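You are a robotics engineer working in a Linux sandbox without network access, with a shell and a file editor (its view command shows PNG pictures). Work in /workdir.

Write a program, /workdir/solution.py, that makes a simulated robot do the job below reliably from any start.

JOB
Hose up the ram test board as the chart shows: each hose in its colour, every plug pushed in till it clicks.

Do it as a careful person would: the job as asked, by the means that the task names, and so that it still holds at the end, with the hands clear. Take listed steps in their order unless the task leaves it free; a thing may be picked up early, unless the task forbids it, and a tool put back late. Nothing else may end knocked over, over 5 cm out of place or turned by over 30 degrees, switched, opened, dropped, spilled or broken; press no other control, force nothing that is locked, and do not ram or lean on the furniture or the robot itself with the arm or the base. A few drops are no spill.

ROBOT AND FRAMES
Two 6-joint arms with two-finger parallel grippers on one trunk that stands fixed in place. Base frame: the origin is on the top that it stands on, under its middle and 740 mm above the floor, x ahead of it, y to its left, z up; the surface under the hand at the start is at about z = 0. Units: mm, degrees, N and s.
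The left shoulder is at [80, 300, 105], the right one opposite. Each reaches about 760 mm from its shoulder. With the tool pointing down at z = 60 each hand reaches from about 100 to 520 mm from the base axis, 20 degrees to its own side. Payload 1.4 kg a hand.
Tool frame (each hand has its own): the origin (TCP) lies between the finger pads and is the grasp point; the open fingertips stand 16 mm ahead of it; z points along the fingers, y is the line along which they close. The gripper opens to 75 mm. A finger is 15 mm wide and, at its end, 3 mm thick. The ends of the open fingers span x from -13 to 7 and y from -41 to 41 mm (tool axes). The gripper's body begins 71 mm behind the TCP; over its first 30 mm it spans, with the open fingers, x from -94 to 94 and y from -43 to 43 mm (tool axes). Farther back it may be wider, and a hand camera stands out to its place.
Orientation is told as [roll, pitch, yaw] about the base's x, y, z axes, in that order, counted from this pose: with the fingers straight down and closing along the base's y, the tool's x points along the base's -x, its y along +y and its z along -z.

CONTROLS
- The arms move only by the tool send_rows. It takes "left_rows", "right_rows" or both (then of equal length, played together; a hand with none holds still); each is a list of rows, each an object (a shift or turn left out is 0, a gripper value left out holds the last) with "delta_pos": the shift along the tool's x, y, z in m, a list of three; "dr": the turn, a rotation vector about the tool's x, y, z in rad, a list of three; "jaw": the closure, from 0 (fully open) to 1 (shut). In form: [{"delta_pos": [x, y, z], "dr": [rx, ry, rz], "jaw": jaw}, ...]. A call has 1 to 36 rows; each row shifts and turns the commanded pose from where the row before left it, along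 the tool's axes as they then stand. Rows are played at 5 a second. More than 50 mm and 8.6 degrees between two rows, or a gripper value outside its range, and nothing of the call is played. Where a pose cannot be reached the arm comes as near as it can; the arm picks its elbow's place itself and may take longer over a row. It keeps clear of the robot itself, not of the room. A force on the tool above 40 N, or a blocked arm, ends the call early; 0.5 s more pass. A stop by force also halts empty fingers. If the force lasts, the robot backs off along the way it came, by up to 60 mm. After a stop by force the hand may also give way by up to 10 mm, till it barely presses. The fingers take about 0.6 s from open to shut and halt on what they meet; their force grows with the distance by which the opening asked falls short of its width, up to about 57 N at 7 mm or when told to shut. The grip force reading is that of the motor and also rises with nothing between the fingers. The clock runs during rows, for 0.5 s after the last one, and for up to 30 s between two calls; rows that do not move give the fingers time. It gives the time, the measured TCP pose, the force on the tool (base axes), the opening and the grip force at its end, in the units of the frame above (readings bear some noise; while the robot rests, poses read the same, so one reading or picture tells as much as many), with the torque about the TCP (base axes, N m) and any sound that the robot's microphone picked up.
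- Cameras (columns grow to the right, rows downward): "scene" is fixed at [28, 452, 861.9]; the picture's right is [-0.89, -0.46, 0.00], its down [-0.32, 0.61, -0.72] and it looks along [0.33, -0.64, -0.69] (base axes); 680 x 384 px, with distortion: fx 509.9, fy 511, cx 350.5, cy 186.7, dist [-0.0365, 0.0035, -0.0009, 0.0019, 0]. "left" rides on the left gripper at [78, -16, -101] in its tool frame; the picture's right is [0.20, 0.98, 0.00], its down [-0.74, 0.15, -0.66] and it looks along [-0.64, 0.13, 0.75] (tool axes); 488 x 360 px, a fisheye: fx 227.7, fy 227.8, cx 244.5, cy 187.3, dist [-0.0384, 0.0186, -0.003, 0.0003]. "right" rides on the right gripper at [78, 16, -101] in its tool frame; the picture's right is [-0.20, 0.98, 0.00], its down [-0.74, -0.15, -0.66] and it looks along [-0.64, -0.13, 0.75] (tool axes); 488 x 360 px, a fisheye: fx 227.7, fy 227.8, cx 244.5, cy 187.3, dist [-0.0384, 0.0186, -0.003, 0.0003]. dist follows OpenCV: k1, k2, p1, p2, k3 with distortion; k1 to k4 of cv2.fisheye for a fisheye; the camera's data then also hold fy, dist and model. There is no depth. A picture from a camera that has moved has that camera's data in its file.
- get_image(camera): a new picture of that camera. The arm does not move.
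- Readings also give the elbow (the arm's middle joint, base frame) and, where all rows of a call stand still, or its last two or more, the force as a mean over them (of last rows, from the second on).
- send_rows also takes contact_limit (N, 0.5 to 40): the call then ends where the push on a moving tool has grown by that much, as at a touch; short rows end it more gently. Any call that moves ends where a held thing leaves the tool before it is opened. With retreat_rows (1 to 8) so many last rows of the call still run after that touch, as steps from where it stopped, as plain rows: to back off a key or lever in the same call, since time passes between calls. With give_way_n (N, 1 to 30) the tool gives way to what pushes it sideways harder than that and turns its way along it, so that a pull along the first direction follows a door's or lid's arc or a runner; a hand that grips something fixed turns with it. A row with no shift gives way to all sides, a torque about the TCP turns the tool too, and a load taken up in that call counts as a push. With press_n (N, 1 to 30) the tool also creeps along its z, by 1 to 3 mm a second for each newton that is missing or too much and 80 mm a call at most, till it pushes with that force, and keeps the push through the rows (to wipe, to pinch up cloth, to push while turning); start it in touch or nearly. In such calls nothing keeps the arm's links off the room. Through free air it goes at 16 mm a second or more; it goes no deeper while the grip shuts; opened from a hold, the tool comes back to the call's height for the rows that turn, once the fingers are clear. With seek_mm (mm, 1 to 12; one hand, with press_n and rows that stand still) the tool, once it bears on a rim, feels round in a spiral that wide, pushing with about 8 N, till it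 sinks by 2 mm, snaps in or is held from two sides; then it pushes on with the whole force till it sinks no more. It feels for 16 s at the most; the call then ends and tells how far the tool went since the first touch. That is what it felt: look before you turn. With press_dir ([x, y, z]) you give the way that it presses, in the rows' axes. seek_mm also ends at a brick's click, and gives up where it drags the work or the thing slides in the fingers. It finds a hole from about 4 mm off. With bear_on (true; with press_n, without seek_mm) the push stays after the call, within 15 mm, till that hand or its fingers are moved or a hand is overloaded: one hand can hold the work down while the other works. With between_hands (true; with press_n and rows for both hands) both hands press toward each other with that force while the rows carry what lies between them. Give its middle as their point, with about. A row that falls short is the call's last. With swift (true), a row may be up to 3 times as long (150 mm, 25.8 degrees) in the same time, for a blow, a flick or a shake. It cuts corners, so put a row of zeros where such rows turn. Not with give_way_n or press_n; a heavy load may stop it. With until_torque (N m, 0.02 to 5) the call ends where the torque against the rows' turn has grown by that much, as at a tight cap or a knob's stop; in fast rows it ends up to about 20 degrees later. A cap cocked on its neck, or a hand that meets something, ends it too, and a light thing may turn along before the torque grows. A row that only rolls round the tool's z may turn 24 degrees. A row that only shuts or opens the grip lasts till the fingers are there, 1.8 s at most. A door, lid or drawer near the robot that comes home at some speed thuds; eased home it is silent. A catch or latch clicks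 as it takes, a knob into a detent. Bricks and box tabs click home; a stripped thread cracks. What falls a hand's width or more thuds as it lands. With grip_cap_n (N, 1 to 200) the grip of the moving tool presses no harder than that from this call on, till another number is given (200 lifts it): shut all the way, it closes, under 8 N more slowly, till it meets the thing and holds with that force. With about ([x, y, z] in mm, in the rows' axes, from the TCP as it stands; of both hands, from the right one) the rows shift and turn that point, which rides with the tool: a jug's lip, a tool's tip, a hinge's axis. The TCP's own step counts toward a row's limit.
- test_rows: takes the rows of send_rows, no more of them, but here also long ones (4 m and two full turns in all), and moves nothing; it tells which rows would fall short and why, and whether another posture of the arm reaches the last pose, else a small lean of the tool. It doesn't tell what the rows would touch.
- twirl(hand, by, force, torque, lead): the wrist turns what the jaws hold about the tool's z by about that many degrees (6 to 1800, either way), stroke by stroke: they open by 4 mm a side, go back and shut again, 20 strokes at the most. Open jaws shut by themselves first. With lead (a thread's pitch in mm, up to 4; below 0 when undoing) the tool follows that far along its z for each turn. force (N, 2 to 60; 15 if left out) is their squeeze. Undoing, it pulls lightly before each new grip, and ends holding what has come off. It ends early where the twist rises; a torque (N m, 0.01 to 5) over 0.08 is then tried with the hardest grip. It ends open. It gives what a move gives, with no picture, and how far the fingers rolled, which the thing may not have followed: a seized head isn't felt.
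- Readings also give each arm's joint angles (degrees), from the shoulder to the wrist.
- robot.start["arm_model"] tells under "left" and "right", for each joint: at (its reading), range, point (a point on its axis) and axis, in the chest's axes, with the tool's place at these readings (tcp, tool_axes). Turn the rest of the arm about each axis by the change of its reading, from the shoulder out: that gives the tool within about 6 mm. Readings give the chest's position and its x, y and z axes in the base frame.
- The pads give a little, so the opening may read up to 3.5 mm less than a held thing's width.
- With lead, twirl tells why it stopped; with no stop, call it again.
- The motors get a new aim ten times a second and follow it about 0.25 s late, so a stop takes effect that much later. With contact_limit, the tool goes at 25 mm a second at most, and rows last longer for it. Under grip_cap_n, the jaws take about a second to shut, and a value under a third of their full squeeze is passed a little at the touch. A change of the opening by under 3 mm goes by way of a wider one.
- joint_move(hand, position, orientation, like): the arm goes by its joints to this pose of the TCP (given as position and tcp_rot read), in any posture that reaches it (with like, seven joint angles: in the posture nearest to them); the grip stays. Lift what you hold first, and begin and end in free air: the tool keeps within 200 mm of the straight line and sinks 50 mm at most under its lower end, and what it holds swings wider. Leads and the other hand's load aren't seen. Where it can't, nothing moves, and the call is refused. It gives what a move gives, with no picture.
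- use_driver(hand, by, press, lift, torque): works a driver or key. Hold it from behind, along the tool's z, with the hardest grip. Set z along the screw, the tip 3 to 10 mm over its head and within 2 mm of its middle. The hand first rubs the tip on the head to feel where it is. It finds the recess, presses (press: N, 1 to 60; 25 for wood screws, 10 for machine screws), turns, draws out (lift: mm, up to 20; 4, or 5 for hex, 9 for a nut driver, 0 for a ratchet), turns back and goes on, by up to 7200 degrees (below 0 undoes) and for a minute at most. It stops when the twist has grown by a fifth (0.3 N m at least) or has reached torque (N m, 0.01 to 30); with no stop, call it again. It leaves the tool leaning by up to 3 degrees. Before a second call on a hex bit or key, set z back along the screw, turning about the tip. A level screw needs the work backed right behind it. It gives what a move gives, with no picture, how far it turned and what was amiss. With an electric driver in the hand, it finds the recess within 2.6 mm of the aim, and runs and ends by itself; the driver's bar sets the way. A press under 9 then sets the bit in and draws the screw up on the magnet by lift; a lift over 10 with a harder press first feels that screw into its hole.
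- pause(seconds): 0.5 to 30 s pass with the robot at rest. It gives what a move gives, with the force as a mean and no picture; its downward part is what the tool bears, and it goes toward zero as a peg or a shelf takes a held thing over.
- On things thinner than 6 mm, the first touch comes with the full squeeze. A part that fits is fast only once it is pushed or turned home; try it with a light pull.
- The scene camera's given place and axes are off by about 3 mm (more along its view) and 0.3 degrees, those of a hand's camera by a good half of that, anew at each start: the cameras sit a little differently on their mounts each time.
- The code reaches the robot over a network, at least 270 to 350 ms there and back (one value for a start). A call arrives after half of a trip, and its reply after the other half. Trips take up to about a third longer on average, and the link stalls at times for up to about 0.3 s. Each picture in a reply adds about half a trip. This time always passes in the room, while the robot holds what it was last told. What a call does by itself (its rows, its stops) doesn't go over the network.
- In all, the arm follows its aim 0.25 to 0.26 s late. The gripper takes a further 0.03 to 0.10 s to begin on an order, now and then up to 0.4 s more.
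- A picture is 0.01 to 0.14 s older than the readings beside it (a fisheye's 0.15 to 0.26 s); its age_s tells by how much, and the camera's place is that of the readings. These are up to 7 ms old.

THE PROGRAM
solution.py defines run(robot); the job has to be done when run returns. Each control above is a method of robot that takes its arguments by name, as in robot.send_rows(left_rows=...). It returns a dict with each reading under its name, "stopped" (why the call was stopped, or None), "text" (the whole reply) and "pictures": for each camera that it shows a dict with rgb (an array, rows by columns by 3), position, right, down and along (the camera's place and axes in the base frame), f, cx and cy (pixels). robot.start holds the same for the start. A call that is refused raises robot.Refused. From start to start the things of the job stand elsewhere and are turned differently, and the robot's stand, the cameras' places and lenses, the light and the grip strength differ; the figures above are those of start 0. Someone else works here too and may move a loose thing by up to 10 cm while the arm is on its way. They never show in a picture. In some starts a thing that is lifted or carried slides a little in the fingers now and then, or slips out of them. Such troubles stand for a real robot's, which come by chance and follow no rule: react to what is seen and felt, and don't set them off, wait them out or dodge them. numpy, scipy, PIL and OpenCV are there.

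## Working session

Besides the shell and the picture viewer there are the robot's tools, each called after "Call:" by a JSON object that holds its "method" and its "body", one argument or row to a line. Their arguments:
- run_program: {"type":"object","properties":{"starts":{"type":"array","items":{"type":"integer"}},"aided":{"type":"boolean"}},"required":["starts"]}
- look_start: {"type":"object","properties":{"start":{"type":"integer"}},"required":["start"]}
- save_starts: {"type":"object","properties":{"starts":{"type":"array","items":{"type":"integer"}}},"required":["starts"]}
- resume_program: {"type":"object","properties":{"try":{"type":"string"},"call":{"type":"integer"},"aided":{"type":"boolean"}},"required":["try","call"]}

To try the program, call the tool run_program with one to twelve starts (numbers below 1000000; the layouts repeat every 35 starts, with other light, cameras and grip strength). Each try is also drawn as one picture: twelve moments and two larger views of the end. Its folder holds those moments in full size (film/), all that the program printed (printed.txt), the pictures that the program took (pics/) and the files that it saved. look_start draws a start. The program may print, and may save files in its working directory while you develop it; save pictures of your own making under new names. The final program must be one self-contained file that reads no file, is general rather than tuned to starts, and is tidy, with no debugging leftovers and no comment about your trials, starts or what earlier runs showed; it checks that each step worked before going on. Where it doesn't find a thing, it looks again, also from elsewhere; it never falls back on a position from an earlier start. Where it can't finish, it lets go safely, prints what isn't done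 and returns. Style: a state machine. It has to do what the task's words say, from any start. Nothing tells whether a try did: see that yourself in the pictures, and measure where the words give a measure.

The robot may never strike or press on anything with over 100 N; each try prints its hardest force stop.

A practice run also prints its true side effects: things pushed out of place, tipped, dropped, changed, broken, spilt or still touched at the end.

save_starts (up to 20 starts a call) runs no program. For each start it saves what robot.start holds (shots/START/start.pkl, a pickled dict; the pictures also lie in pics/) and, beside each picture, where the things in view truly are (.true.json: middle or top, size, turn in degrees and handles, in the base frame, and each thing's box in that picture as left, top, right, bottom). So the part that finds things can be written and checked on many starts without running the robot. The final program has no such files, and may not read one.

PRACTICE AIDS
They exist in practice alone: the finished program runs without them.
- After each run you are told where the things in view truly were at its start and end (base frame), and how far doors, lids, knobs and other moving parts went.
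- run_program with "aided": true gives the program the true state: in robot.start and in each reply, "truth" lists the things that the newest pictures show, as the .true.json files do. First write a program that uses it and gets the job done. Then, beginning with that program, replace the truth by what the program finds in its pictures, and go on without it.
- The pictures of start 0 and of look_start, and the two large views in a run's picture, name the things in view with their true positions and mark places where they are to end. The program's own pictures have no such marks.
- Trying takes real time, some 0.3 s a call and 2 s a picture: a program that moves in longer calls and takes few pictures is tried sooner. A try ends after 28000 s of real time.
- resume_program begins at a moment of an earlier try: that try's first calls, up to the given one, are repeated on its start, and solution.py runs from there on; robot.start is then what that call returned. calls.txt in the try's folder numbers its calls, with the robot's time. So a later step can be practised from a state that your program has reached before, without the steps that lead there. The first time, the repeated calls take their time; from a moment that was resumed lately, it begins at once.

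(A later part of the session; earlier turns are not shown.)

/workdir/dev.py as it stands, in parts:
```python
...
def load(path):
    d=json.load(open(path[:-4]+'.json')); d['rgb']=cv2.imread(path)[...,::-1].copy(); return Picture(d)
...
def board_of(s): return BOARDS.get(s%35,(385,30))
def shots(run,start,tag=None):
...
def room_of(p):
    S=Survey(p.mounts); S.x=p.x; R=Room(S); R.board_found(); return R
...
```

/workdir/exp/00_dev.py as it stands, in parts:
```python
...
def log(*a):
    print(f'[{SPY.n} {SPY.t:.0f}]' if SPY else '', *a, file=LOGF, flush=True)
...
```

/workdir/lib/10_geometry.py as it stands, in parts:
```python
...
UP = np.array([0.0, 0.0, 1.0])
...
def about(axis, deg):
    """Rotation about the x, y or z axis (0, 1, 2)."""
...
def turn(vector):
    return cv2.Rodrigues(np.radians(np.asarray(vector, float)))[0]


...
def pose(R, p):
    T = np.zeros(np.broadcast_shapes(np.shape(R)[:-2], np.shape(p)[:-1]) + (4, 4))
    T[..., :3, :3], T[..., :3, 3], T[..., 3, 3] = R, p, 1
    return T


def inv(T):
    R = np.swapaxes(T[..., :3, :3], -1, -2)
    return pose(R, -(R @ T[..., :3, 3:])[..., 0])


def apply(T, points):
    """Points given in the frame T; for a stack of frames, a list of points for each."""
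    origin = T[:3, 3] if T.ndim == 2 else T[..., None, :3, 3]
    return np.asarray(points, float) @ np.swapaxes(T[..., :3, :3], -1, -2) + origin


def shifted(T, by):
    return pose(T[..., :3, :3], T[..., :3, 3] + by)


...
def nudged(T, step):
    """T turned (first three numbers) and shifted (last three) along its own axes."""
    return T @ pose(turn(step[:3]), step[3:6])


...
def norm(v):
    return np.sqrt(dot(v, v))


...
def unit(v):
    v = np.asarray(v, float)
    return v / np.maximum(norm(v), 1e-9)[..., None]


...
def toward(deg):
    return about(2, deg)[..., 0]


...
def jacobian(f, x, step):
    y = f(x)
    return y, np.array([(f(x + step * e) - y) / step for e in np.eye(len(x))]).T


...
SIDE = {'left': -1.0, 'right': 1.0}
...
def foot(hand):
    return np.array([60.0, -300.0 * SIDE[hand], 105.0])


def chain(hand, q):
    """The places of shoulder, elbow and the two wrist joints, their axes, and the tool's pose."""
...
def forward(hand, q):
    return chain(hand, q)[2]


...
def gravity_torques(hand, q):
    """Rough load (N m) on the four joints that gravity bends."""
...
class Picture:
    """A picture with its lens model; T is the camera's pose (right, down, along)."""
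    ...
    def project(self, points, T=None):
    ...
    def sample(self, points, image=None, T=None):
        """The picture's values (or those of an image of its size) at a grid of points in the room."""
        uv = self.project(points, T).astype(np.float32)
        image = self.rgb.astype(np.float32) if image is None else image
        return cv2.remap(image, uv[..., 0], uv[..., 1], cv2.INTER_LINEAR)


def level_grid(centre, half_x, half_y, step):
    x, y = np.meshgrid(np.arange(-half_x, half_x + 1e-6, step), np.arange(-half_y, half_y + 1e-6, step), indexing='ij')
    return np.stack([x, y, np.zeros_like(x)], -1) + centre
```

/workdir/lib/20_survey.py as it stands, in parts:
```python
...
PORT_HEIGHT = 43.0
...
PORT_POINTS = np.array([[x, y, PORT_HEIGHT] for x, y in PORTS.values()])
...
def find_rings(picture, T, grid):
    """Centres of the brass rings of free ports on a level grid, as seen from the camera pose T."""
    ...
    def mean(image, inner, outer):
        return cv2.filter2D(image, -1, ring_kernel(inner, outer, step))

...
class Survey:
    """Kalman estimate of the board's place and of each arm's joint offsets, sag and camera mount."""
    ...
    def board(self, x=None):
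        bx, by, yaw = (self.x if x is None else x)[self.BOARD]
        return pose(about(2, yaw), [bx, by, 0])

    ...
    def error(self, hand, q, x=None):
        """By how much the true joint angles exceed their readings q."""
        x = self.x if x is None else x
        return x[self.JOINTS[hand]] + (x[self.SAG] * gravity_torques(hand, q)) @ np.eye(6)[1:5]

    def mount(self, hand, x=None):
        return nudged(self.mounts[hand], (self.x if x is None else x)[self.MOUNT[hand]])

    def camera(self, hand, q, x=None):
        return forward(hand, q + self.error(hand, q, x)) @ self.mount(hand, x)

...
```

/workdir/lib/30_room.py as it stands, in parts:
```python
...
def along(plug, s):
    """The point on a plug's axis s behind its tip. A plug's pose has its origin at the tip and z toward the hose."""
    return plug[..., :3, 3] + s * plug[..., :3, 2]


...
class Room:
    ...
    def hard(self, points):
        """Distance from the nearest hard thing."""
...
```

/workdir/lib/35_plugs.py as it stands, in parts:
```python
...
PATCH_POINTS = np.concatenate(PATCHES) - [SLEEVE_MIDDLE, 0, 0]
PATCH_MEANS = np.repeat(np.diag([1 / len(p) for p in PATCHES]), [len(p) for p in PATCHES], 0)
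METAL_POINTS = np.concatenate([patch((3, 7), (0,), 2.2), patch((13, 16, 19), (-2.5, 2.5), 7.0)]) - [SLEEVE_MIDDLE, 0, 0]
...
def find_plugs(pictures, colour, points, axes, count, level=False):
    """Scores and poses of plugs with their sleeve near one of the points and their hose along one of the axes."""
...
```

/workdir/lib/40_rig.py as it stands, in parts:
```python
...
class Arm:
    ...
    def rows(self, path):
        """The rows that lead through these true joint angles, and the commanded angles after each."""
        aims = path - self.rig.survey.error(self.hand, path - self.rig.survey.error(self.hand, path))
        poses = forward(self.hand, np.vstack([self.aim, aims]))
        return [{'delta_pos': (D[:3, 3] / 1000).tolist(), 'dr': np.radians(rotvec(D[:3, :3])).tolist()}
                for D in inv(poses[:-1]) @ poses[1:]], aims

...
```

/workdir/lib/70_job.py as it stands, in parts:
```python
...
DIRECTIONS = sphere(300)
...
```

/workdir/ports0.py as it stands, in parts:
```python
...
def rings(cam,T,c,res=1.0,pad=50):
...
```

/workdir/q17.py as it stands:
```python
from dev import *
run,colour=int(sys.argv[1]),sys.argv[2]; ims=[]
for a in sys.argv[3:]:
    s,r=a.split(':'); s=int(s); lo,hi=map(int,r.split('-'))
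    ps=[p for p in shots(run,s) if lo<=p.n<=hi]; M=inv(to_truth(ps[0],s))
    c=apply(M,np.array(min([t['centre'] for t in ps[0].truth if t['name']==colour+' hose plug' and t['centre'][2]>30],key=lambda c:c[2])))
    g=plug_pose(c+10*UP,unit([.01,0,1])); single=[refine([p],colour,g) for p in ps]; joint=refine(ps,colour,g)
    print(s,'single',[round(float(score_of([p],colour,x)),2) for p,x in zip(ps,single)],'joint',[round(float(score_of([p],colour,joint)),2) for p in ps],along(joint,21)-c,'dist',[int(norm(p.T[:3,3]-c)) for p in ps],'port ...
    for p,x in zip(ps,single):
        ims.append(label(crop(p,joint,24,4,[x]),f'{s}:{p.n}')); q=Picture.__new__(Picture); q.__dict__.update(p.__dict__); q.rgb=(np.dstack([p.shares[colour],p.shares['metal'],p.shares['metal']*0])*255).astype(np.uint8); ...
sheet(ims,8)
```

```bash
cd /workdir; cp lib/35_plugs.py /tmp/35_old.py; cat > q19.py <<'E'
from dev import *
import time
V=sys.argv[1]; exec(open(V).read())
G=pickle.load(open('groups.pkl','rb')); rows=[]
for g in G:
    ps=[]
    for d in g['pics'][:2]:
        p=Picture.__new__(Picture); p.__dict__.update(d); p.shares=shares(p.rgb*p.gain); ps.append(p)
    hang=g['tag']!='pick'; ax=UP if hang else unit(toward(g['hd'])+(0.7*UP if g['anchor'] else 0)); centre=g['guess']+10*ax; radius={'show':150,'hand_over':50,'pick':45}[g['tag']]
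    steps=np.arange(-radius,radius+1,2.6+radius/100); pts=centre+np.stack(np.meshgrid(steps,steps,steps[np.abs(steps)<90]),-1).reshape(-1,3); pts=pts[(pts[:,2]>0)&(norm(pts-centre)<radius)]
    room=room_of(ps[0]); F=[(s,p) for s,p in find_plugs(ps,g['colour'],pts,DIRECTIONS[DIRECTIONS@ax>.65],3) if not hang or room.hard(along(p,31))>12]
    tr=[(s,p) for s,p in F if norm(along(p,21)-g['c'])<13]; fa=[s for s,p in F if norm(along(p,21)-g['c'])>=13]
    kind=g['tag'][0] if not g['anchor'] else 'a'
    rows.append((kind,tr[0][0] if tr else 0,max(fa,default=0),abs(np.degrees(np.arccos(tr[0][1][2,2]))-g['tilt']) if tr else np.nan,(along(tr[0][1],21)-g['c'])[2] if tr else np.nan,f"{g['run']}/{g['start']}:{ps[0].n}"))
for k in 'shpa':
    R=[r for r in rows if r[0]==k]; a=np.array([r[1:5] for r in R])
    print(k,len(R),'true q',np.percentile(a[:,0],[0,10,25,50]),'false q',np.percentile(a[:,1],[50,90,100]),'tilt err',np.nanpercentile(a[:,2],[50,90]),'dz',np.nanmean(a[:,3]).round(1),np.nanstd(a[:,3]).round(1),'bad',[(r[5],round(float(r[1]),2),round(float(r[2]),2)) for r in R if r[1]<r[2]+.05 or r[1]<.5])
E
cat > /tmp/v1.py <<'E'
def shares(rgb):
    def behind(image):
        return cv2.morphologyEx(cv2.blur(image, (3, 3)), cv2.MORPH_CLOSE, cv2.getStructuringElement(cv2.MORPH_ELLIPSE, (35, 35)))
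    r, g, b = rgb.astype(np.float32).transpose(2, 0, 1)
    top, warmth = np.maximum(np.maximum(r, g), b) + 1, (r - b) / (r + b + 20)
    ground = np.clip(behind(warmth), -0.2, 0.27)
    orange = np.clip(((r - g) / (r + g + 20) - 0.15) / 0.14, 0, 1)
    blue = np.clip(((ground - warmth) / (ground + 0.5) - 0.31) / 0.31, 0, 1)
    dark = np.clip((np.log(np.minimum(behind(top), 170) / top) - 0.2) / 0.4, 0, 1)
    black = dark * np.clip((0.245 - warmth) / 0.09, 0, 1) * (1 - cv2.dilate(np.maximum(blue, orange), np.ones((3, 3))))
    metal = np.clip((0.26 - np.abs(warmth)) / 0.13, 0, 1) * np.clip((top - 65) / 35, 0, 1)
    return {'orange': orange, 'blue': blue, 'black': black, 'metal': metal, 'shade': -np.log(np.minimum(top, 190) + 10)}
def features(picture, colour, centres, axes):
    side = unit(np.cross(axes, picture.T[:3, 3] - centres))
    frames = np.stack([axes, side, np.cross(side, axes)], 1)
    points = centres[:, None] + PATCH_POINTS @ frames
    own = picture.sample(points, picture.shares[colour]) @ PATCH_MEANS
    contrast = own[:, ::2] - own[:, 1::2]
    metal = picture.sample(centres[:, None] + METAL_POINTS @ frames, picture.shares['metal']).mean(1)
    steep = np.clip(2 * axes[:, 2] - 0.4, 0, 1)
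    if colour == 'black':
        shade = picture.sample(points, picture.shares['shade']) @ PATCH_MEANS
        step = shade[:, ::2] - shade[:, 1::2]
        contrast = 1.35 * step / (np.abs(step) + [0.3, 0.3, 0.2, 0.2, 0.25]) * own[:, [0, 2, 8]].mean(1, keepdims=True)
    return np.column_stack([contrast, np.maximum(np.minimum(metal / 0.5, 1), 0.7 * steep)])
E
export OMP_NUM_THREADS=1 OPENBLAS_NUM_THREADS=1; (time python3 q19.py /tmp/35_old.py > /tmp/o0) 2>&1 | grep real & python3 q19.py /tmp/v1.py > /tmp/o1; wait; cat /tmp/o0; echo; cat /tmp/o1
```

```text
real	1m51.242s
s 34 true q [0.   0.   0.51 0.61] false q [0.47 0.55 0.63] tilt err [1.8  7.62] dz 0.4 2.3 bad [('13/42:59', 0.0, 0.0), ('13/44:117', 0.41, 0.41), ('13/44:128', 0.0, 0.51), ('13/44:146', 0.0, 0.43), ('13/44:168', 0.51, 0.51), ('13/45:65', 0.58, 0.55), ('13/45:76', 0.59, 0.58), ('13/47:61', 0.0, 0.43), ('13/47:148', 0.53, 0.49), ('13/56:133', 0.0, 0.59), ('13/56:158', 0.47, 0.38), ('13/56:169', 0.0, 0.63), ('13/64:67', 0.51, 0.5)]
h 22 true q [0.   0.58 0.64 0.75] false q [0.44 0.55 0.55] tilt err [1.51 5.15] dz 0.5 2.8 bad [('13/45:80', 0.0, 0.55)]
p 26 true q [0.69 0.79 0.84 0.86] false q [0.29 0.48 0.56] tilt err [2.27 5.  ] dz -0.9 2.6 bad []
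a 9 true q [0.   0.34 0.55 0.73] false q [0.37 0.52 0.54] tilt err [ 1.52 17.9 ] dz -0.4 1.1 bad [('13/35:184', 0.0, 0.4), ('13/41:177', 0.42, 0.51)]

s 34 true q [0.   0.   0.51 0.61] false q [0.47 0.55 0.63] tilt err [1.8  7.62] dz 0.4 2.3 bad [('13/42:59', 0.0, 0.0), ('13/44:117', 0.41, 0.41), ('13/44:128', 0.0, 0.51), ('13/44:146', 0.0, 0.43), ('13/44:168', 0.51, 0.51), ('13/45:65', 0.58, 0.55), ('13/45:76', 0.59, 0.58), ('13/47:61', 0.0, 0.43), ('13/47:148', 0.53, 0.49), ('13/56:133', 0.0, 0.59), ('13/56:158', 0.47, 0.38), ('13/56:169', 0.0, 0.63), ('13/64:67', 0.51, 0.5)]
h 22 true q [0.   0.58 0.64 0.75] false q [0.44 0.55 0.55] tilt err [1.51 5.15] dz 0.5 2.8 bad [('13/45:80', 0.0, 0.55)]
p 26 true q [0.69 0.79 0.84 0.86] false q [0.29 0.48 0.56] tilt err [2.27 5.  ] dz -0.9 2.6 bad []
a 9 true q [0.   0.34 0.55 0.73] false q [0.37 0.52 0.54] tilt err [ 1.52 17.9 ] dz -0.4 1.1 bad [('13/35:184', 0.0, 0.4), ('13/41:177', 0.42, 0.51)]
```

```bash
cd /workdir; sed -i 's/V=sys.argv\[1\]; exec(open(V).read())/import dev; exec(open(sys.argv[1]).read(),dev.__dict__); from dev import */' q19.py
export OMP_NUM_THREADS=1 OPENBLAS_NUM_THREADS=1; python3 q19.py /tmp/v1.py > /tmp/o1 & python3 q17.py 13 orange 56:133-135 56:169-171 56:158-160; wait; cat /tmp/o1
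```

```text
56 single [0.72, 0.63] joint [0.64, 0.54] [ 2.23 10.62  7.01] dist [338, 279] ports [0, 2]
56 single [0.72, 0.75] joint [0.61, 0.64] [ 5.77 15.19  4.97] dist [342, 237] ports [0, 2]
56 single [0.63, 0.77] joint [0.31, 0.7] [-1.49  6.05  1.2 ] dist [334, 273] ports [0, 2]
s 34 true q [0.   0.   0.65 0.77] false q [0.64 0.72 0.86] tilt err [1.29 5.41] dz 0.9 2.1 bad [('13/42:59', 0.0, 0.54), ('13/44:128', 0.0, 0.73), ('13/44:146', 0.0, 0.69), ('13/45:65', 0.0, 0.86), ('13/47:92', 0.65, 0.68), ('13/47:148', 0.0, 0.64), ('13/47:159', 0.66, 0.72), ('13/47:182', 0.72, 0.67), ('13/56:133', 0.0, 0.61), ('13/56:169', 0.0, 0.67)]
h 22 true q [0.   0.78 0.86 0.91] false q [0.51 0.76 0.8 ] tilt err [1.26 5.03] dz 0.8 2.9 bad [('13/45:80', 0.0, 0.74), ('13/47:99', 0.78, 0.76)]
p 26 true q [0.71 0.77 0.84 0.87] false q [0.32 0.47 0.59] tilt err [1.31 6.78] dz -1.0 2.8 bad []
a 9 true q [0.   0.27 0.65 0.75] false q [0.47 0.62 0.66] tilt err [ 2.62 11.79] dz -1.0 1.9 bad [('13/35:184', 0.0, 0.51), ('13/41:177', 0.34, 0.53)]
```

View /workdir/view/a.png

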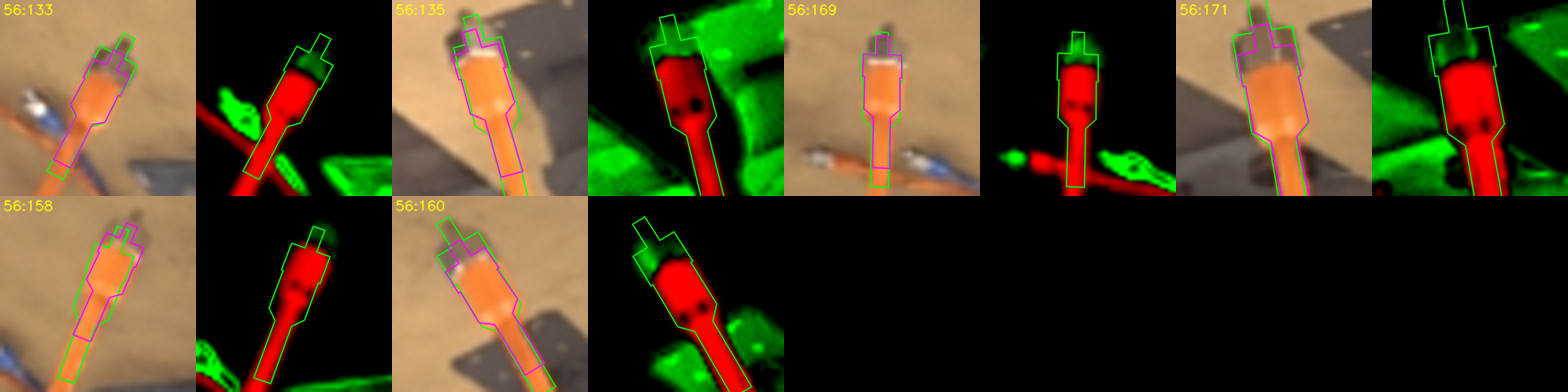

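```bash
cd /workdir; cat > q20.py <<'E'
from dev import *
np.set_printoptions(precision=1)
for d in sorted(glob.glob('runs/013_*')):
    s=int(d.split('start')[1]); P=pickle.load(open(d+'/pics.pkl','rb')); cal=[p for p in P.values() if p['tag']=='calibrate']; x=cal[-1]['x']; y=list(P.values())[-1]['x']
    ch=[t for p in P.values() for t in p['truth'] if t['name']=='hose chart']
    print(s,ch[0]['centre'][:2] if ch else '',ch[0]['yaw'] if ch else '','err',x[:3]-[*board_of(s),0],'end',y[:3]-[*board_of(s),0],'sag',(x[3:7]*100).round(),'L',y[7:13],'R',y[19:25])
P=pickle.load(open('runs/013_start56/pics.pkl','rb'))
for n,p in P.items():
    if p['hand']=='left' and (p['tag']=='calibrate' or 130<n<180): print(n,p['tag'],p['q'].round(),p['ports'],gravity_torques('left',p['q']))
E
python3 q20.py
```

```text
35 [629.0, -265.0] -90.0 err [4.  7.2 0.9] end [3.8 7.7 1. ] sag [ 5. 14. 17. 77.] L [-0.8  0.2 -0.5  2.5  2.2  0.8] R [ 0.8 -0.5 -0.4 -1.2 -0.8 -0.6]
39 [629.0, -65.0] -90.0 err [7.4 9.3 1.5] end [5.5 9.4 1.8] sag [ 4. 12. 20. 51.] L [-1.7  0.1 -0.7  1.8  0.1 -2.3] R [ 1.5 -0.3 -1.  -2.3 -0.4 -0.1]
40 [629.0, 35.0] -90.0 err [-3.2  1.2 -0.1] end [-6.2  1.7  0. ] sag [ 4. 14. 34. 48.] L [ 0.6 -0.3  0.   0.8  1.8 -1.4] R [ 0.2  0.2 -0.7  1.3 -0.1  0.1]
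41 [629.0, -215.0] -90.0 err [-4.2 -8.9 -0.6] end [-5.4 -8.6 -0.5] sag [ 6. 14. 24. 70.] L [ 0.5  0.2 -1.1  1.   0.8  0.6] R [-1.  -0.6 -0.2  1.  -1.6 -3.1]
42 [481.0, -115.0] -90.0 err [10.9 -2.   0. ] end [11.4 -2.4  0.3] sag [ 6. 18. 28. 31.] L [-0.9  0.3 -1.3 -0.6 -1.3  0.9] R [ 0.3  0.1 -1.5 -1.1  2.4  1.5]
43 [529.0, -165.0] -90.0 err [ 3.3 -4.1 -1. ] end [ 2.4 -2.  -0.8] sag [ 7. 15. 28. 70.] L [ 0.6 -0.7 -0.3 -1.4  0.3 -0.7] R [-1.8 -0.6 -0.2 -0.4 -2.5 -0.4]
44 [621.0, 27.0] -93.0 err [-4.2 16.5  3.5] end [-5.5 17.   3.7] sag [ 7. 14. 24. 67.] L [-3.8 -0.3 -0.1  5.1 -0.3  1.8] R [ 3.5 -0.8 -0.9 -2.8  1.1 -0.3]
45 [629.0, 35.0] -90.0 err [9.3 5.7 0.8] end [7.1 5.8 1. ] sag [ 6. 14. 30. 56.] L [-1.4 -0.6 -0.8 -0.1  0.3  3.8] R [ 0.6 -0.5 -1.1 -2.   0.1  1.1]
47 [610.0, 28.0] -91.0 err [  1.7 -13.   -2.2] end [  1.3 -12.8  -2.1] sag [ 7. 13. 27. 85.] L [ 1.8 -0.4 -0.7 -2.4 -0.5 -0.2] R [-2.4 -0.  -0.4  2.4 -0.8 -4. ]
51 [579.0, -115.0] -90.0 err [ -5.7 -12.   -2.5] end [ -8.2 -11.3  -2.4] sag [ 8. 14. 32. 69.] L [ 1.5 -1.2  0.3 -3.3 -2.3  2.6] R [-3.1 -0.7  0.6  2.4 -2.1 -5.2]
56 [620.0, -72.0] -90.0 err [  9.1 -14.3  -3. ] end [  9.2 -14.6  -3. ] sag [ 9. 11. 16. 53.] L [ 1.9  0.1 -1.5 -4.8 -1.1 -1.5] R [-2.9  0.2 -0.9  1.2  0.8  3.9]
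64 [479.0, -15.0] -90.0 err [-0.8 -3.7 -2. ] end [-3.4 -2.5 -1.6] sag [ 9. 16. 20. 43.] L [ 1.3 -0.6 -0.3 -2.9 -0.7  0.3] R [-1.6 -0.6  0.   0.2 -0.2 -2.1]
6 calibrate [48. 20. 75. 56. 96. 16.] 10 [ 8.7  5.8  0.8 -0. ]
8 calibrate [  76.   40.   71.   85.  117. -105.] 6 [10.   4.6 -0.4 -0.3]
11 calibrate [ 52.  27.  66.  72. 107.  77.] 10 [ 9.3  5.4  0.4 -0.1]
13 calibrate [ 46.  37.  52.  83.  64. -48.] 8 [10.2  5.1  0.2  0.2]
15 calibrate [46. 46. 32. 82. 86. 24.] 10 [11.2  5.1  0.6  0. ]
17 calibrate [ 50.  43.  42.  81.  88. -11.] 9 [10.9  5.2  0.4  0. ]
19 calibrate [ 20.   5.  89.  70.  72. 106.] 8 [6.2 5.5 0.5 0.2]
21 calibrate [49. 36. 57. 65. 89.  9.] 9 [10.5  5.6  0.6  0. ]
133 show [112. -40. 100.  78. 119.  52.] 0 [-0.7  4.7  1.1 -0.2]
135 show [ 56. -26. 100.  85.  57. -69.] 2 [1.3 5.  0.6 0.3]
140 hand_over [ 42. -25. 111.  60.  49.  -5.] 0 [2.1 5.7 0.9 0.3]
142 hand_over [ 89. -25. 107.  78. 124.  78.] 0 [ 1.7  5.3  0.6 -0.3]
144 hand_over [  52.  -18.  104.   84.   40. -106.] 0 [2.5 5.1 0.3 0.4]
146 hand_over [ 51.   0. 104.  75.  37. -73.] 0 [ 5.1  5.1 -0.   0.4]
158 show [ 76. -50. 114.  75.  92.  23.] 0 [-1.5  5.   1.1 -0. ]
160 show [ 57. -36. 121.  78.  69. -82.] 2 [0.4 5.3 0.5 0.2]
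162 show [103. -41. 118.  68. 119.  48.] 0 [-0.   5.5  0.9 -0.2]
164 show [ 17. -33. 116.  83.  47. -81.] 0 [0.5 5.1 0.4 0.3]
169 show [ 90. -44. 102.  81.  95.   7.] 0 [-1.2  4.7  1.1 -0. ]
171 show [ 44. -26. 114.  72.  41. -75.] 2 [1.7 5.4 0.5 0.4]
176 hand_over [ 29. -28. 129.  42.  65.  11.] 0 [2.1 6.  0.9 0.2]
178 hand_over [ 28. -14. 110.  68.  42. -76.] 2 [3.4 5.4 0.4 0.4]
```

```bash
cd /workdir; cat > q21.py <<'E'
from dev import *
D={}
for d in sorted(glob.glob('runs/013_*')):
    s=int(d.split('start')[1]); obs=[]
    for p in shots(13,s):
        if not p.ports: continue
        S=Survey(p.mounts); S.x=p.x; rings=find_rings(p,p.T,apply(S.board(),level_grid(UP*PORT_HEIGHT,75,165,1.0)))
        if len(rings)<2: continue
        dd=norm(apply(S.board(),PORT_POINTS)[:,None]-rings); m=np.where(dd.min(1)<2.5,dd.argmin(1),-1)
        if (m>=0).sum()<2: continue
        q=Picture.__new__(Picture); q.__dict__.update({k:v for k,v in p.__dict__.items() if k in('f','centre','k','fisheye','T','hand','q','tag','n','mounts','x')})
        obs.append((q.__dict__,PORT_POINTS[m>=0],p.project(rings[m[m>=0]])))
    D[s]=obs
pickle.dump(D,open('obs13.pkl','wb'))
E
python3 q21.py; cat > q22.py <<'E'
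from dev import *
np.set_printoptions(precision=1)
D=pickle.load(open('obs13.pkl','rb'))
def P_(d): p=Picture.__new__(Picture); p.__dict__.update(d); return p
def batch(obs,S,x0,sd,x,wob=Survey.WOBBLE,iters=4):
    for it in range(iters):
        A=np.diag(1/sd**2); b=(x0-x)/sd**2; chi=0; n=0
        for d,pts,px in obs:
            p=P_(d); f=lambda v:p.project(apply(S.board(v),pts),nudged(S.camera(p.hand,p.q,v),v[-6:])).ravel()
            y,H=jacobian(f,np.r_[x,np.zeros(6)],0.01); W=np.linalg.inv((H[:,-6:]*wob**2)@H[:,-6:].T+.35**2*np.eye(len(y))); H=H[:,:-6]; r=px.ravel()-y
            A+=H.T@W@H; b+=H.T@W@r; chi+=r@W@r; n+=len(r)
        x=x+np.linalg.solve(A,b)
    return x,np.sqrt(np.diag(np.linalg.inv(A))),chi/n
if __name__=='__main__':
  for s,obs in D.items():
    obs=[o for o in obs if o[0]['tag'] in('find_board','calibrate')]
    S=Survey(obs[0][0]['mounts']); x0=S.x.copy(); sd=np.sqrt(np.diag(S.P)); xe=obs[-1][0]['x']; t=[*board_of(s),0]
    x,sig,chi=batch(obs,S,x0,sd,xe.copy())
    x0[:3]=t; sd[:3]=[1,1,.1]; sd[7:13]=sd[19:25]=4; xt,sigt,chit=batch(obs,S,x0,sd,x.copy())
    print(s,'ekf',xe[:3]-t,'batch',x[:3]-t,'sig',sig[:3],f'chi {chi:.2f} | fixed chi {chit:.2f} sag',(xt[3:7]*100).round(),'L',xt[7:13],'R',xt[19:25])
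  print(sig[7:13],sigt[7:13])
E
python3 q22.py
```

```text
35 ekf [4.  7.2 0.9] batch [4.  7.2 0.9] sig [0.9 1.  0.2] chi 0.17 | fixed chi 0.27 sag [ 5. 13. 14. 83.] L [-0.5  0.6 -1.4  2.6  2.   0.4] R [-0.  -0.9 -0.1 -1.1 -0.7 -0.6]
39 ekf [7.4 9.3 1.5] batch [7.3 9.5 1.5] sig [1.  1.1 0.2] chi 0.31 | fixed chi 0.54 sag [ 8. 10. 20. 64.] L [-1.   0.4 -1.1  2.   0.3 -3.3] R [ 1.  -0.8 -0.  -2.  -0.3  0.8]
40 ekf [-3.2  1.2 -0.1] batch [-3.3  1.1 -0.1] sig [1.  1.2 0.2] chi 0.27 | fixed chi 0.27 sag [ 3. 14. 33. 44.] L [ 0.2  0.5 -1.2  1.2  1.9 -1.9] R [-0.3  0.7 -1.3  1.2 -0.  -0.3]
41 ekf [-4.2 -8.9 -0.6] batch [-4.3 -8.9 -0.6] sig [0.9 1.1 0.2] chi 0.17 | fixed chi 0.25 sag [ 4. 15. 22. 65.] L [ 0.1 -0.1 -0.6  1.   0.9  0.5] R [-0.3 -0.  -1.   1.1 -1.5 -3. ]
42 ekf [10.9 -2.   0. ] batch [10.9 -2.   0. ] sig [0.9 0.9 0.2] chi 0.30 | fixed chi 0.40 sag [ 8. 17. 28. 41.] L [-0.3 -0.5 -0.4 -0.7 -1.3  1.1] R [ 1.5 -0.5 -0.2 -1.7  2.7  3. ]
43 ekf [ 3.3 -4.1 -1. ] batch [ 3.4 -3.9 -1. ] sig [0.9 1.  0.2] chi 0.17 | fixed chi 0.24 sag [10. 15. 31. 55.] L [ 0.7 -1.1 -0.1 -1.4  0.4 -0.2] R [-1.5 -0.8 -0.1 -0.7 -2.4 -0.8]
44 ekf [-4.2 16.5  3.5] batch [-4.6 17.2  3.5] sig [1.  1.1 0.2] chi 0.30 | fixed chi 1.09 sag [ 6. 15. 17. 23.] L [-2.8  1.8 -2.9  5.8 -0.3  0. ] R [ 2.4 -1.4  0.5 -2.6  1.4  1.4]
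45 ekf [9.3 5.7 0.8] batch [9.2 5.8 0.8] sig [1.  1.  0.2] chi 0.21 | fixed chi 0.32 sag [10. 13. 29. 72.] L [-0.7 -1.2 -0.2 -0.2  0.3  3.5] R [ 0.7 -1.5  0.2 -2.   0.3  2.1]
47 ekf [  1.7 -13.   -2.2] batch [  1.6 -12.9  -2.2] sig [1.1 1.3 0.2] chi 0.11 | fixed chi 0.32 sag [ -0.  12.  27. 110.] L [ 0.9 -1.2  1.3 -3.  -0.4  0.6] R [-1.5  1.8 -2.7  3.1 -0.8 -4.9]
51 ekf [ -5.7 -12.   -2.5] batch [ -5.8 -11.9  -2.5] sig [0.9 0.9 0.2] chi 0.26 | fixed chi 0.71 sag [10. 18. 34. 43.] L [ 0.5 -1.4  0.2 -3.1 -2.3  3.2] R [-2.6  0.6 -2.1  3.  -2.2 -6.7]
56 ekf [  9.1 -14.3  -3. ] batch [  9.  -14.1  -2.9] sig [1.  1.  0.2] chi 0.28 | fixed chi 0.82 sag [13.  9. 21. 83.] L [ 1.7 -2.1  1.4 -5.6 -0.8  0.5] R [-1.1 -0.1 -1.3  1.4  0.9  3.3]
64 ekf [-0.8 -3.7 -2. ] batch [-0.9 -3.6 -2. ] sig [1.  0.9 0.2] chi 0.25 | fixed chi 0.45 sag [10. 16. 22. 34.] L [ 1.  -0.8 -0.1 -2.9 -0.5  1. ] R [-1.6 -0.2 -0.3 -0.1 -0.3 -3.3]
[0.2 0.3 0.4 0.2 0.1 0.3] [0.1 0.3 0.4 0.2 0.1 0.3]
```

```bash
cd /workdir; cat > q23.py <<'E'
from q22 import *
import sys
class X(Survey):
    def __init__(s,m,kind): Survey.__init__(s,m); s.kind=kind
    def camera(s,hand,q,x):
        e=x[31:37] if hand=='left' else x[37:43]; qq=q+s.error(hand,q,x)
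        if s.kind=='scale': qq=qq+e*(q-[45,0,90,60,90,0])/100
        T=forward(hand,qq)
        if s.kind=='base': T=pose(np.eye(3),foot(hand)+e[:3])@pose(turn([e[3]/10,e[4]/10,0]),np.zeros(3))@pose(np.eye(3),-foot(hand))@T
        if s.kind=='plane': T=shifted(T,about(2,SIDE[hand]*qq[0])@e[:3])
        if s.kind=='rotbase': T=pose(turn(e[:3]/3)@T[:3,:3],T[:3,3])
        if s.kind=='rottool': T=nudged(T,np.r_[e[:3]/3,e[3:]])
        if s.kind=='links':
            j=chain(hand,qq)[0]; T=shifted(T,e[0]*unit(j[1]-j[0])+e[1]*unit(j[2]-j[1])+e[2]*unit(j[3]-j[2])+e[3]*T[:3,2])
        return T@s.mount(hand,x)
for kind in sys.argv[1:]:
  print(kind)
  for s in (44,56,51,39,42):
    obs=D[s]; obs=[o for o in obs if o[0]['tag'] in('find_board','calibrate')]+[o for o in obs if o[0]['tag'] not in('find_board','calibrate') and len(o[1])>3][:12]
    S=X(obs[0][0]['mounts'],kind); x0=np.r_[S.x,np.zeros(12)]; sd=np.r_[np.sqrt(np.diag(S.P)),np.full(12,10.)]; t=[*board_of(s),0]
    x0[:3]=t; sd[:3]=[1,1,.1]; sd[7:13]=sd[19:25]=4; x,sig,chi=batch(obs,S,x0,sd,x0.copy(),iters=3)
    print(' ',s,f'chi {chi:.2f}',x[:3]-t,'L',x[7:13],x[31:37],'R',x[19:25],x[37:43])
E
export OMP_NUM_THREADS=1 OPENBLAS_NUM_THREADS=1; python3 q23.py none base plane rotbase > /tmp/o0 & python3 q23.py rottool scale links > /tmp/o1; wait; cat /tmp/o0 /tmp/o1 | sed 's/  */ /g'
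```

```text
none
 44 chi 1.09 [-2.3 3.4 0.7] L [-2.8 1.8 -2.9 5.8 -0.3 0. ] [0. 0. 0. 0. 0. 0.] R [ 2.4 -1.4 0.5 -2.6 1.4 1.4] [0. 0. 0. 0. 0. 0.]
 56 chi 0.98 [ 6.1 -4.1 -0.8] L [ 1.6 -2.1 1.7 -6. -0.9 0.1] [0. 0. 0. 0. 0. 0.] R [-1.2 0.3 -1.4 1.4 0.9 3.5] [0. 0. 0. 0. 0. 0.]
 51 chi 0.79 [-5.4 -3.9 -0.8] L [ 0.9 -1.9 0.5 -3.3 -2.3 3.3] [0. 0. 0. 0. 0. 0.] R [-2.3 0.2 -0.9 2.2 -2.2 -5.9] [0. 0. 0. 0. 0. 0.]
 39 chi 0.65 [5.4 3. 0.5] L [-1.2 0.8 -1.7 2.1 0.2 -3.1] [0. 0. 0. 0. 0. 0.] R [ 0.8 -1. -0.1 -2.2 -0.3 0.3] [0. 0. 0. 0. 0. 0.]
 42 chi 0.42 [ 8.5 -2. 0.2] L [-0.6 -0. -1. -0.6 -1.3 1.1] [0. 0. 0. 0. 0. 0.] R [ 0.8 -0.2 -1.1 -1.2 2.5 2. ] [0. 0. 0. 0. 0. 0.]
base
 44 chi 0.18 [-0.1 -0. 0. ] L [-0.3 -0.3 -0.5 6.1 -0.7 1.8] [24.2 1.2 -6.7 -0.4 -7.5 0. ] R [ 0.3 -0.2 -0.9 -2.6 0.8 0.3] [-12.8 0.5 -1.3 -1.3 -10.1 0. ]
 56 chi 0.10 [ 0.2 0.1 -0. ] L [-0.9 -0.4 -0.8 -5.1 -1.4 -1.2] [-25.3 -3.1 -2.1 3.2 -8.1 0. ] R [ 0.2 0.7 -0.1 1. 0.3 4.3] [ 5.6 -2.3 -1.2 1.2 -16.1 0. ]
 51 chi 0.13 [-0.1 -0. -0. ] L [-0.7 0.1 -0.4 -3.2 -2.9 2.9] [-8.7 3.6 0.7 -0.4 -9.1 0. ] R [-0.4 0.3 -0.6 3.1 -2.4 -4.9] [15.7 -3.4 -3.3 -2.1 -9.3 0. ]
 39 chi 0.22 [0. 0. 0.] L [-0.1 0. -0.3 2.3 -0.4 -2.3] [ 7.9 -1.4 -5.9 1.3 -11.7 0. ] R [-0.3 0.6 -1. -2. -1. -0. ] [-11.4 0. -2.8 -1.8 -13.2 0. ]
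 42 chi 0.12 [ 0.2 -0. -0. ] L [-0.6 -0.4 -0.6 -0.3 -2.1 1.2] [ -6. 1.4 -3.6 2.3 -10.5 0. ] R [ 0.4 0.6 -0.4 -1.5 2.3 2. ] [-10. 2.8 0.2 3.5 -12.4 0. ]
plane
 44 chi 0.71 [-1.5 0.2 0.4] L [-1.8 0.2 -0.2 5.2 -0.5 0.7] [10.6 6. 4.4 0. 0. 0. ] R [ 1.4 0.5 -2.4 -1.6 1.3 0.7] [-10.1 5. -4.6 0. 0. 0. ]
 56 chi 0.71 [ 5.2 -0.5 -0.6] L [ 0.9 1. -1. -6.5 -0.6 -0.4] [-16.2 -6.7 6.2 0. 0. 0. ] R [-1. -0.2 -0.6 1.2 0.8 3.5] [4.9 1.2 1.9 0. 0. 0. ]
 51 chi 0.58 [-6.3 -0.3 -0.6] L [ 0.2 0. -1.2 -2.9 -2.3 2.9] [-10.5 -5.6 -1.9 0. 0. 0. ] R [-1.6 -0.1 -0.4 2.7 -2.1 -5.7] [ 4.8 -0.7 -0.9 0. 0. 0. ]
 39 chi 0.52 [2.1 1.1 0.3] L [-0.9 -0.4 -0.9 2.5 0.2 -3.1] [ 5.4 -1.2 -4.8 0. 0. 0. ] R [-0. -0.4 -1.6 -1.4 -0.3 -0.2] [-6.1 6.5 -5.3 0. 0. 0. ]
 42 chi 0.42 [ 7.2 -1.8 0.2] L [-0.7 -0.5 -0.9 -0.3 -1.3 0.9] [ 0.9 -2.5 -2.6 0. 0. 0. ] R [ 0.6 -0.4 0.4 -2.4 2.6 1.9] [-1.2 2.4 5.3 0. 0. 0. ]
rotbase
 44 chi 0.60 [-2. 4.7 0.2] L [-3.2 1.5 -2.3 5.5 -0.4 2. ] [ 1.5 0.3 -8.7 0. 0. 0. ] R [ 2.3 -0.3 -0.9 -1.1 0.4 1. ] [ 0.8 -5.5 -3.6 0. 0. 0. ]
 56 chi 0.65 [ 3.6 -4. -0.5] L [ 1.8 -1.8 1.8 -5.4 -1.6 -1.9] [-1.2 -2.8 8.6 0. 0. 0. ] R [-1.3 0.3 -0.9 1.5 0.2 4.3] [-2. -2.3 2.8 0. 0. 0. ]
 51 chi 0.55 [-6.6 -3.3 -0.5] L [ 0.9 -1.1 -0. -2.1 -3. 3. ] [-2. -3.7 2.9 0. 0. 0. ] R [-2.3 0.2 -0.6 2.3 -2.7 -4.9] [-1.8 -2. 3.8 0. 0. 0. ]
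 39 chi 0.48 [3.1 2.6 0.4] L [-1.2 0.8 -1.3 2.1 -0.4 -2.5] [ 1.5 -2.4 -1.4 0. 0. 0. ] R [ 0.7 -0.4 -0.5 -1.1 -1.2 0.1] [-0.4 -5. -1.7 0. 0. 0. ]
 42 chi 0.25 [ 6.9 -1.4 0.3] L [-0.7 -0.1 -0.7 -0.3 -2.3 1.2] [ 0.4 -3.6 0.7 0. 0. 0. ] R [ 1.2 -0. -0.7 -1. 2.2 2.3] [ 0.2 -2.7 -0.8 0. 0. 0. ]
rottool
 44 chi 1.09 [-2.2 3.1 0.6] L [-2.8 1.7 -3. 5.9 -0.3 0.1] [ 1.5 0.9 0.2 1.8 -1.2 5.4] R [ 2.3 -1.3 0.4 -2.6 1.4 0.8] [-0.4 -2. 1.8 0.2 -0.6 -4.5]
 56 chi 0.98 [ 5.9 -4. -0.8] L [ 1.6 -2. 1.4 -5.7 -1. 0. ] [-1.1 -2.7 -0.6 0.9 2.8 -0.7] R [-1.2 0.4 -1.5 1.5 0.9 2.2] [-1.5 -0.6 3.4 2.2 4.8 0.3]
 51 chi 0.78 [-5.5 -3.9 -0.8] L [ 0.9 -1.7 0.5 -3.3 -2.3 2. ] [-0.6 -1.3 -4.3 -0.9 1.1 -3.9] R [-2.3 0.2 -0.7 2. -2.1 -3.6] [-0.7 0.3 -7.1 2.4 -1.5 -5.8]
 39 chi 0.65 [5.4 3. 0.6] L [-1.2 0.8 -1.7 2.1 0.2 -1.8] [-0.1 -0.3 3.8 -0.2 -0.1 -0.7] R [ 0.8 -0.9 -0.2 -2.1 -0.3 0.2] [-0.5 -1.2 -0.3 1.7 2.9 -1.2]
 42 chi 0.42 [ 8.5 -2. 0.2] L [-0.6 -0.1 -1. -0.6 -1.4 0.7] [-0.5 -0.4 -1.1 -1.8 -1. 1.4] R [ 0.8 -0.2 -1.1 -1.1 2.5 1.3] [-0. -0.6 2. -0.1 2.6 0.4]
scale
 44 chi 0.67 [-0.2 -1.4 0.5] L [-2.7 3.5 -4. 5.8 -0.5 -0.1] [-2.3 -3.9 0.7 0.7 1.8 0.3] R [ 1.7 -2.9 1.9 -3.3 1.4 1. ] [ 2.4 0.8 -0.8 -0.5 1.1 -0.4]
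 56 chi 0.71 [ 6.1 -0.2 -0.6] L [ 1.2 -3.8 2.6 -6.2 -0.9 0.1] [ 1.6 2.5 -0.3 0.7 -1.1 -0.2] R [-0.9 1.1 -2.1 1.3 0.8 3.6] [-0.3 -1.9 0.5 0.4 1.1 -0.1]
 51 chi 0.63 [-4. 0.1 -0.6] L [ 0.2 -3. 2.2 -3.7 -2.3 3.2] [ 2.4 0.4 -0.9 -0.3 0.5 -0.1] R [-1.9 1.1 -1.6 2.3 -2.2 -5.8] [-1.1 -2.2 0.5 0.1 0.4 0.1]
 39 chi 0.56 [ 5. -0.1 0.4] L [-0.8 2. -2.5 2.2 0.3 -2.9] [-1.5 -2.3 -0.5 -0.3 0.2 0.1] R [ 0.6 -1.8 0.6 -2.3 -0.2 0.2] [ 1. 0.5 -0.6 -0.8 0.1 -0.1]
 42 chi 0.40 [ 8.1 -2.4 0.2] L [-0.6 -0.2 -1.1 -0.5 -1.3 1.2] [ 0.6 -0.4 0.2 -0. 0.6 -0.2] R [ 0.9 -0.5 -0.7 -1.4 2.6 2.1] [ 0.7 -0.2 0.2 0.6 0.6 -0.1]
links
 44 chi 0.66 [-1.8 -2.2 0.5] L [-2.3 0.6 -1.5 5.7 -0.3 0.4] [5. 8.4 1.7 8.4 0. 0. ] R [ 1.7 -0.3 -1.5 -2.2 1.3 0.9] [-4. -8.7 4.2 -9.4 0. 0. ]
 56 chi 0.82 [ 6.5 -0.2 -0.7] L [ 1.4 -1.5 -0.3 -4.8 -0.8 -0.1] [-1.9 -6.3 5. -2.6 0. 0. ] R [-0.8 -0.7 0.1 1. 0.8 3.7] [ 3.9 6.5 -0.6 3.6 0. 0. ]
 51 chi 0.57 [-5.3 -0.1 -0.7] L [ 0.7 -1.1 -0.2 -3.1 -2.3 3.2] [-1.3 -6.4 6.1 -8.6 0. 0. ] R [-1.7 -0. -0. 2. -2.1 -5.7] [ 1.1 5.1 -0.9 -4. 0. 0. ]
 39 chi 0.63 [4.1 0.8 0.4] L [-0.9 0.6 -1.3 1.9 0.2 -2.9] [-0.5 3. -0.4 -0.4 0. 0. ] R [ 0.7 -0.5 -0.8 -2.1 -0.3 0.2] [-2. -3.9 0.1 -2.7 0. 0. ]
 42 chi 0.41 [ 8.4 -2.6 0.2] L [-0.5 -0.4 -0.8 -0.6 -1.3 1.1] [-0.7 1.7 -0.5 2.1 0. 0. ] R [ 0.8 -0.2 -1.2 -1. 2.5 2. ] [-2.4 -0.6 -1.4 0.2 0. 0. ]
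```

```bash
cd /workdir; cat > q24.py <<'E'
from q22 import *
# free translation per arm, board at truth; heights and places of the port groups as extra unknowns
GROUP=np.array([0,0,0,0,1,2,2,2,2,2])
def batch2(obs,S,x0,sd,x,wob=Survey.WOBBLE,iters=3):
    for it in range(iters):
        A=np.diag(1/sd**2); b=(x0-x)/sd**2; chi=0; n=0; wobs=[]
        for d,pts,px in obs:
            p=P_(d); idx=norm(pts[:,None]-PORT_POINTS).argmin(1); e=slice(31,34) if p.hand=='left' else slice(34,37)
            def f(v):
                q=pts+np.outer(np.r_[v[37:39],0][GROUP[idx]],UP)+v[39:59].reshape(10,2)[idx]@np.eye(3)[:2]
                return p.project(apply(S.board(v),q),nudged(shifted(S.camera(p.hand,p.q,v),v[e]),v[-6:])).ravel()
            y,H=jacobian(f,np.r_[x,np.zeros(6)],0.01); Hw=H[:,-6:]; W=np.linalg.inv((Hw*wob**2)@Hw.T+.25**2*np.eye(len(y))); H=H[:,:-6]; r=px.ravel()-y
            A+=H.T@W@H; b+=H.T@W@r; chi+=r@W@r; n+=len(r); wobs.append(wob**2*(Hw.T@W@r))
        x=x+np.linalg.solve(A,b)
    return x,np.sqrt(np.diag(np.linalg.inv(A))),chi/n,np.std(wobs,0)
out={}
for s in list(D)[int(sys.argv[1])::2]:
    obs=D[s]; obs=[o for o in obs if o[0]['tag'] in('find_board','calibrate')]+[o for o in obs if o[0]['tag'] not in('find_board','calibrate') and len(o[1])>3][:12]
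    S=Survey(obs[0][0]['mounts']); x0=np.r_[S.x,np.zeros(28)]; sd=np.r_[np.sqrt(np.diag(S.P)),np.full(6,30.),3,3,np.full(20,.5)]; t=[*board_of(s),0]
    x0[:3]=t; sd[:3]=[.1,.1,.03]; sd[7:13]=sd[19:25]=4; x0[7:13]=x0[19:25]=0; sd[3:7]*=2; x,sig,chi,w=batch2(obs,S,x0,sd,x0.copy()); out[s]=x
    print(s,f'chi {chi:.2f} h',x[37:39],'sag',(x[3:7]*100).round(),'L',x[7:13],x[31:34],'R',x[19:25],x[34:37],'wob',(w*10))
print('sig',sig[3:7]*100,sig[7:19],sig[31:39])
pickle.dump(out,open(f'/tmp/fit{sys.argv[1]}.pkl','wb'))
E
export OMP_NUM_THREADS=1 OPENBLAS_NUM_THREADS=1; python3 q24.py 0 > /tmp/o0 & python3 q24.py 1 > /tmp/o1; wait; cat /tmp/o0 /tmp/o1 | sed 's/  */ /g'; python3 - <<'E'
from dev import *
F={**pickle.load(open('/tmp/fit0.pkl','rb')),**pickle.load(open('/tmp/fit1.pkl','rb'))}; X=np.array(list(F.values()))
print('ports',X[:,39:59].mean(0).reshape(10,2).T,X[:,39:59].std(0).max()); print('mount L',X[:,13:19].mean(0),X[:,13:19].std(0),'R',X[:,25:31].mean(0),X[:,25:31].std(0))
O=np.vstack([X[:,7:13],X[:,19:25]]); T=np.vstack([X[:,31:34],X[:,34:37]*[1,-1,1]]); print('off',O.mean(0),O.std(0),'sag',X[:,3:7].mean(0),X[:,3:7].std(0))
A=np.c_[O,np.ones(24)]; c=np.linalg.lstsq(A,T,rcond=None)[0]; print(c.T,(T-A@c).std(0))
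print(-jacobian(lambda q:forward('left',q)[:3,3],np.array([0,25.3,75.7,79.7,90,0]),.01)[1])
E
```

```text
35 chi 0.27 h [-1.3 0.1] sag [ 5. 10. 20. 77.] L [ 0.4 0.2 -1. 3.1 1.9 1.2] [ 9.7 -1.3 -1.4] R [-0.2 -0. -0.7 -0.9 -0.8 -0.6] [-3.3 -2. 1.2] wob [0.8 0.8 0.7 3. 2.3 3.1]
40 chi 0.12 h [-2.7 -0. ] sag [ 6. 13. 28. 91.] L [ 0.5 0.1 -0.4 1.6 1.4 -1.4] [ 8.8 -2.6 0.6] R [-0.2 0.2 -0.3 1.3 -0.6 0. ] [7.9 0.4 1.9] wob [0.6 0.8 0.7 2.8 1.8 2.8]
42 chi 0.18 h [-2.2 -0.1] sag [ 9. 19. -1. 61.] L [-0.6 -0.2 -0.8 -0.3 -2.1 1.2] [-5.2 1.3 -1.4] R [ 0.3 0.4 -1. -1.1 2.2 1.9] [-9. 2.7 1. ] wob [1.2 1.2 0.8 2.2 2.4 3.7]
44 chi 0.28 h [-2. -0.2] sag [ 7. 14. 21. 90.] L [-0.2 0. -0.5 6.2 -0.8 1.9] [26.2 1.5 -2.7] R [ 0.3 0.1 -1.2 -2.4 0.8 0.2] [-12.3 0.7 2.2] wob [0.6 0.7 0.8 2. 2.4 2.9]
47 chi 0.10 h [-0.9 0.3] sag [ 5. 9. 26. 96.] L [-0.4 -0.3 -0.3 -2.3 -0.6 -0.2] [-9.8 -0.3 0.6] R [-0.5 0.1 -0.8 3.2 -1.1 -4.2] [11.8 2.7 -3.3] wob [0.5 0.7 0.6 2.3 2.2 2.1]
56 chi 0.13 h [-2.6 -0. ] sag [ 5. 7. 27. 90.] L [-1. 0.5 -0.6 -5.3 -1.5 -1.1] [-24.7 -3.2 5.2] R [0.2 0.6 0.2 0.9 0.3 4.2] [ 6.4 -2.5 5.5] wob [0.6 0.8 0.8 2.8 2.7 2.8]
sig [ 2.1 7.5 12.7 29.6] [0.2 0.4 0.6 0.4 0.1 0.3 0.1 0.1 0.2 0.6 0.7 0.7] [1.5 1.3 2.3 1.3 1.2 2.4 0.3 0.3]
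39 chi 0.33 h [-2.8 0.1] sag [ 4. 9. 14. 99.] L [-0.1 0.6 -0.1 2.3 -0.5 -2.3] [ 9.5 -1.2 1.5] R [-0.3 0.9 -0.8 -2.1 -1. -0. ] [-10.2 -0.2 3.9] wob [0.6 0.8 0.9 3.6 2.8 3.4]
41 chi 0.45 h [-1.7 0.2] sag [ 6. 16. 16. 126.] L [ 0. -0.2 -0.8 1.5 0.6 0.8] [3.9 3.2 0.2] R [-0.4 -0. -0.6 1.5 -1.7 -3. ] [7. 5.3 0.2] wob [0.7 0.9 0.7 1.7 2.9 1.6]
43 chi 0.13 h [-2.1 -0. ] sag [ 7. 12. 21. 97.] L [-0.1 -0.1 -0.4 -1.2 -0.5 -0.4] [-5.5 0.5 2.3] R [-0.8 0.2 -0.5 -0.3 -2.6 -0.2] [ 0.2 -3.1 0.4] wob [0.6 0.7 0.8 2.4 2.3 2.2]
45 chi 0.13 h [-1.9 -0.1] sag [ 5. 14. 29. 78.] L [-0.2 0.3 -1.7 0.9 0.1 4.1] [-0.7 1.5 -1. ] R [ 0.1 0.4 -1.2 -1.8 -0.3 1.8] [-8.8 -4. 2.4] wob [0.7 0.8 0.7 2.1 2. 2.5]
51 chi 0.17 h [-2.2 -0.1] sag [ 5. 11. 26. 106.] L [-0.8 0.4 -0.2 -3.3 -3. 2.9] [-8. 3.9 6.3] R [-0.3 0.5 -0.4 3.2 -2.4 -4.9] [17.1 -3.7 -0.2] wob [0.7 0.8 0.6 2.8 2.4 3. ]
64 chi 0.20 h [-1.8 -0. ] sag [ 7. 20. -7. 59.] L [-0.5 0.2 -1.2 -2.5 -1.2 0.2] [-5.3 -1.2 -0.7] R [ 0.1 -0.1 -0.7 0.8 -0.4 -1.9] [12.9 -3.1 -1.6] wob [1. 0.8 0.9 2.8 3. 2.9]
sig [ 1.9 7.4 11.8 25.7] [0.2 0.3 0.6 0.4 0.1 0.2 0.1 0.1 0.2 0.5 0.7 0.7] [1.1 1. 2. 0.9 0.8 1.4 0.2 0.2]
ports [[ 0.05  0.05  0.   -0.11 -0.03 -0.01  0.03  0.01  0.02 -0.01]
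 [ 0.07 -0.03 -0.    0.08 -0.05 -0.08 -0.08 -0.03  0.03  0.11]] 0.0781894589943533
mount L [-0.12  0.07  0.06 -0.08  0.67  0.06] [0.1  0.06 0.05 0.81 0.89 1.37] R [-0.2   0.12  0.06  0.71 -0.04 -1.32] [0.08 0.08 0.07 1.05 0.87 1.25]
off [-0.2   0.2  -0.68  0.12 -0.58  0.01] [0.38 0.29 0.4  2.52 1.3  2.25] sag [0.06 0.13 0.18 0.89] [0.01 0.04 0.11 0.18]
[[ 8.73 -0.86  2.28  3.94 -2.9  -0.1   2.11]
 [ 7.92 -0.74 -0.42 -0.02 -2.93  0.63  0.16]
 [ 2.08  3.02  3.02 -0.67 -0.31  0.23  2.73]] [2.5  1.64 0.82]
[[ 0.   -0.19  3.97  4.18 -0.   -0.  ]
 [ 5.9  -0.   -0.   -0.   -2.9   0.77]
 [-0.    5.55  3.58 -0.82 -0.    0.  ]]
```

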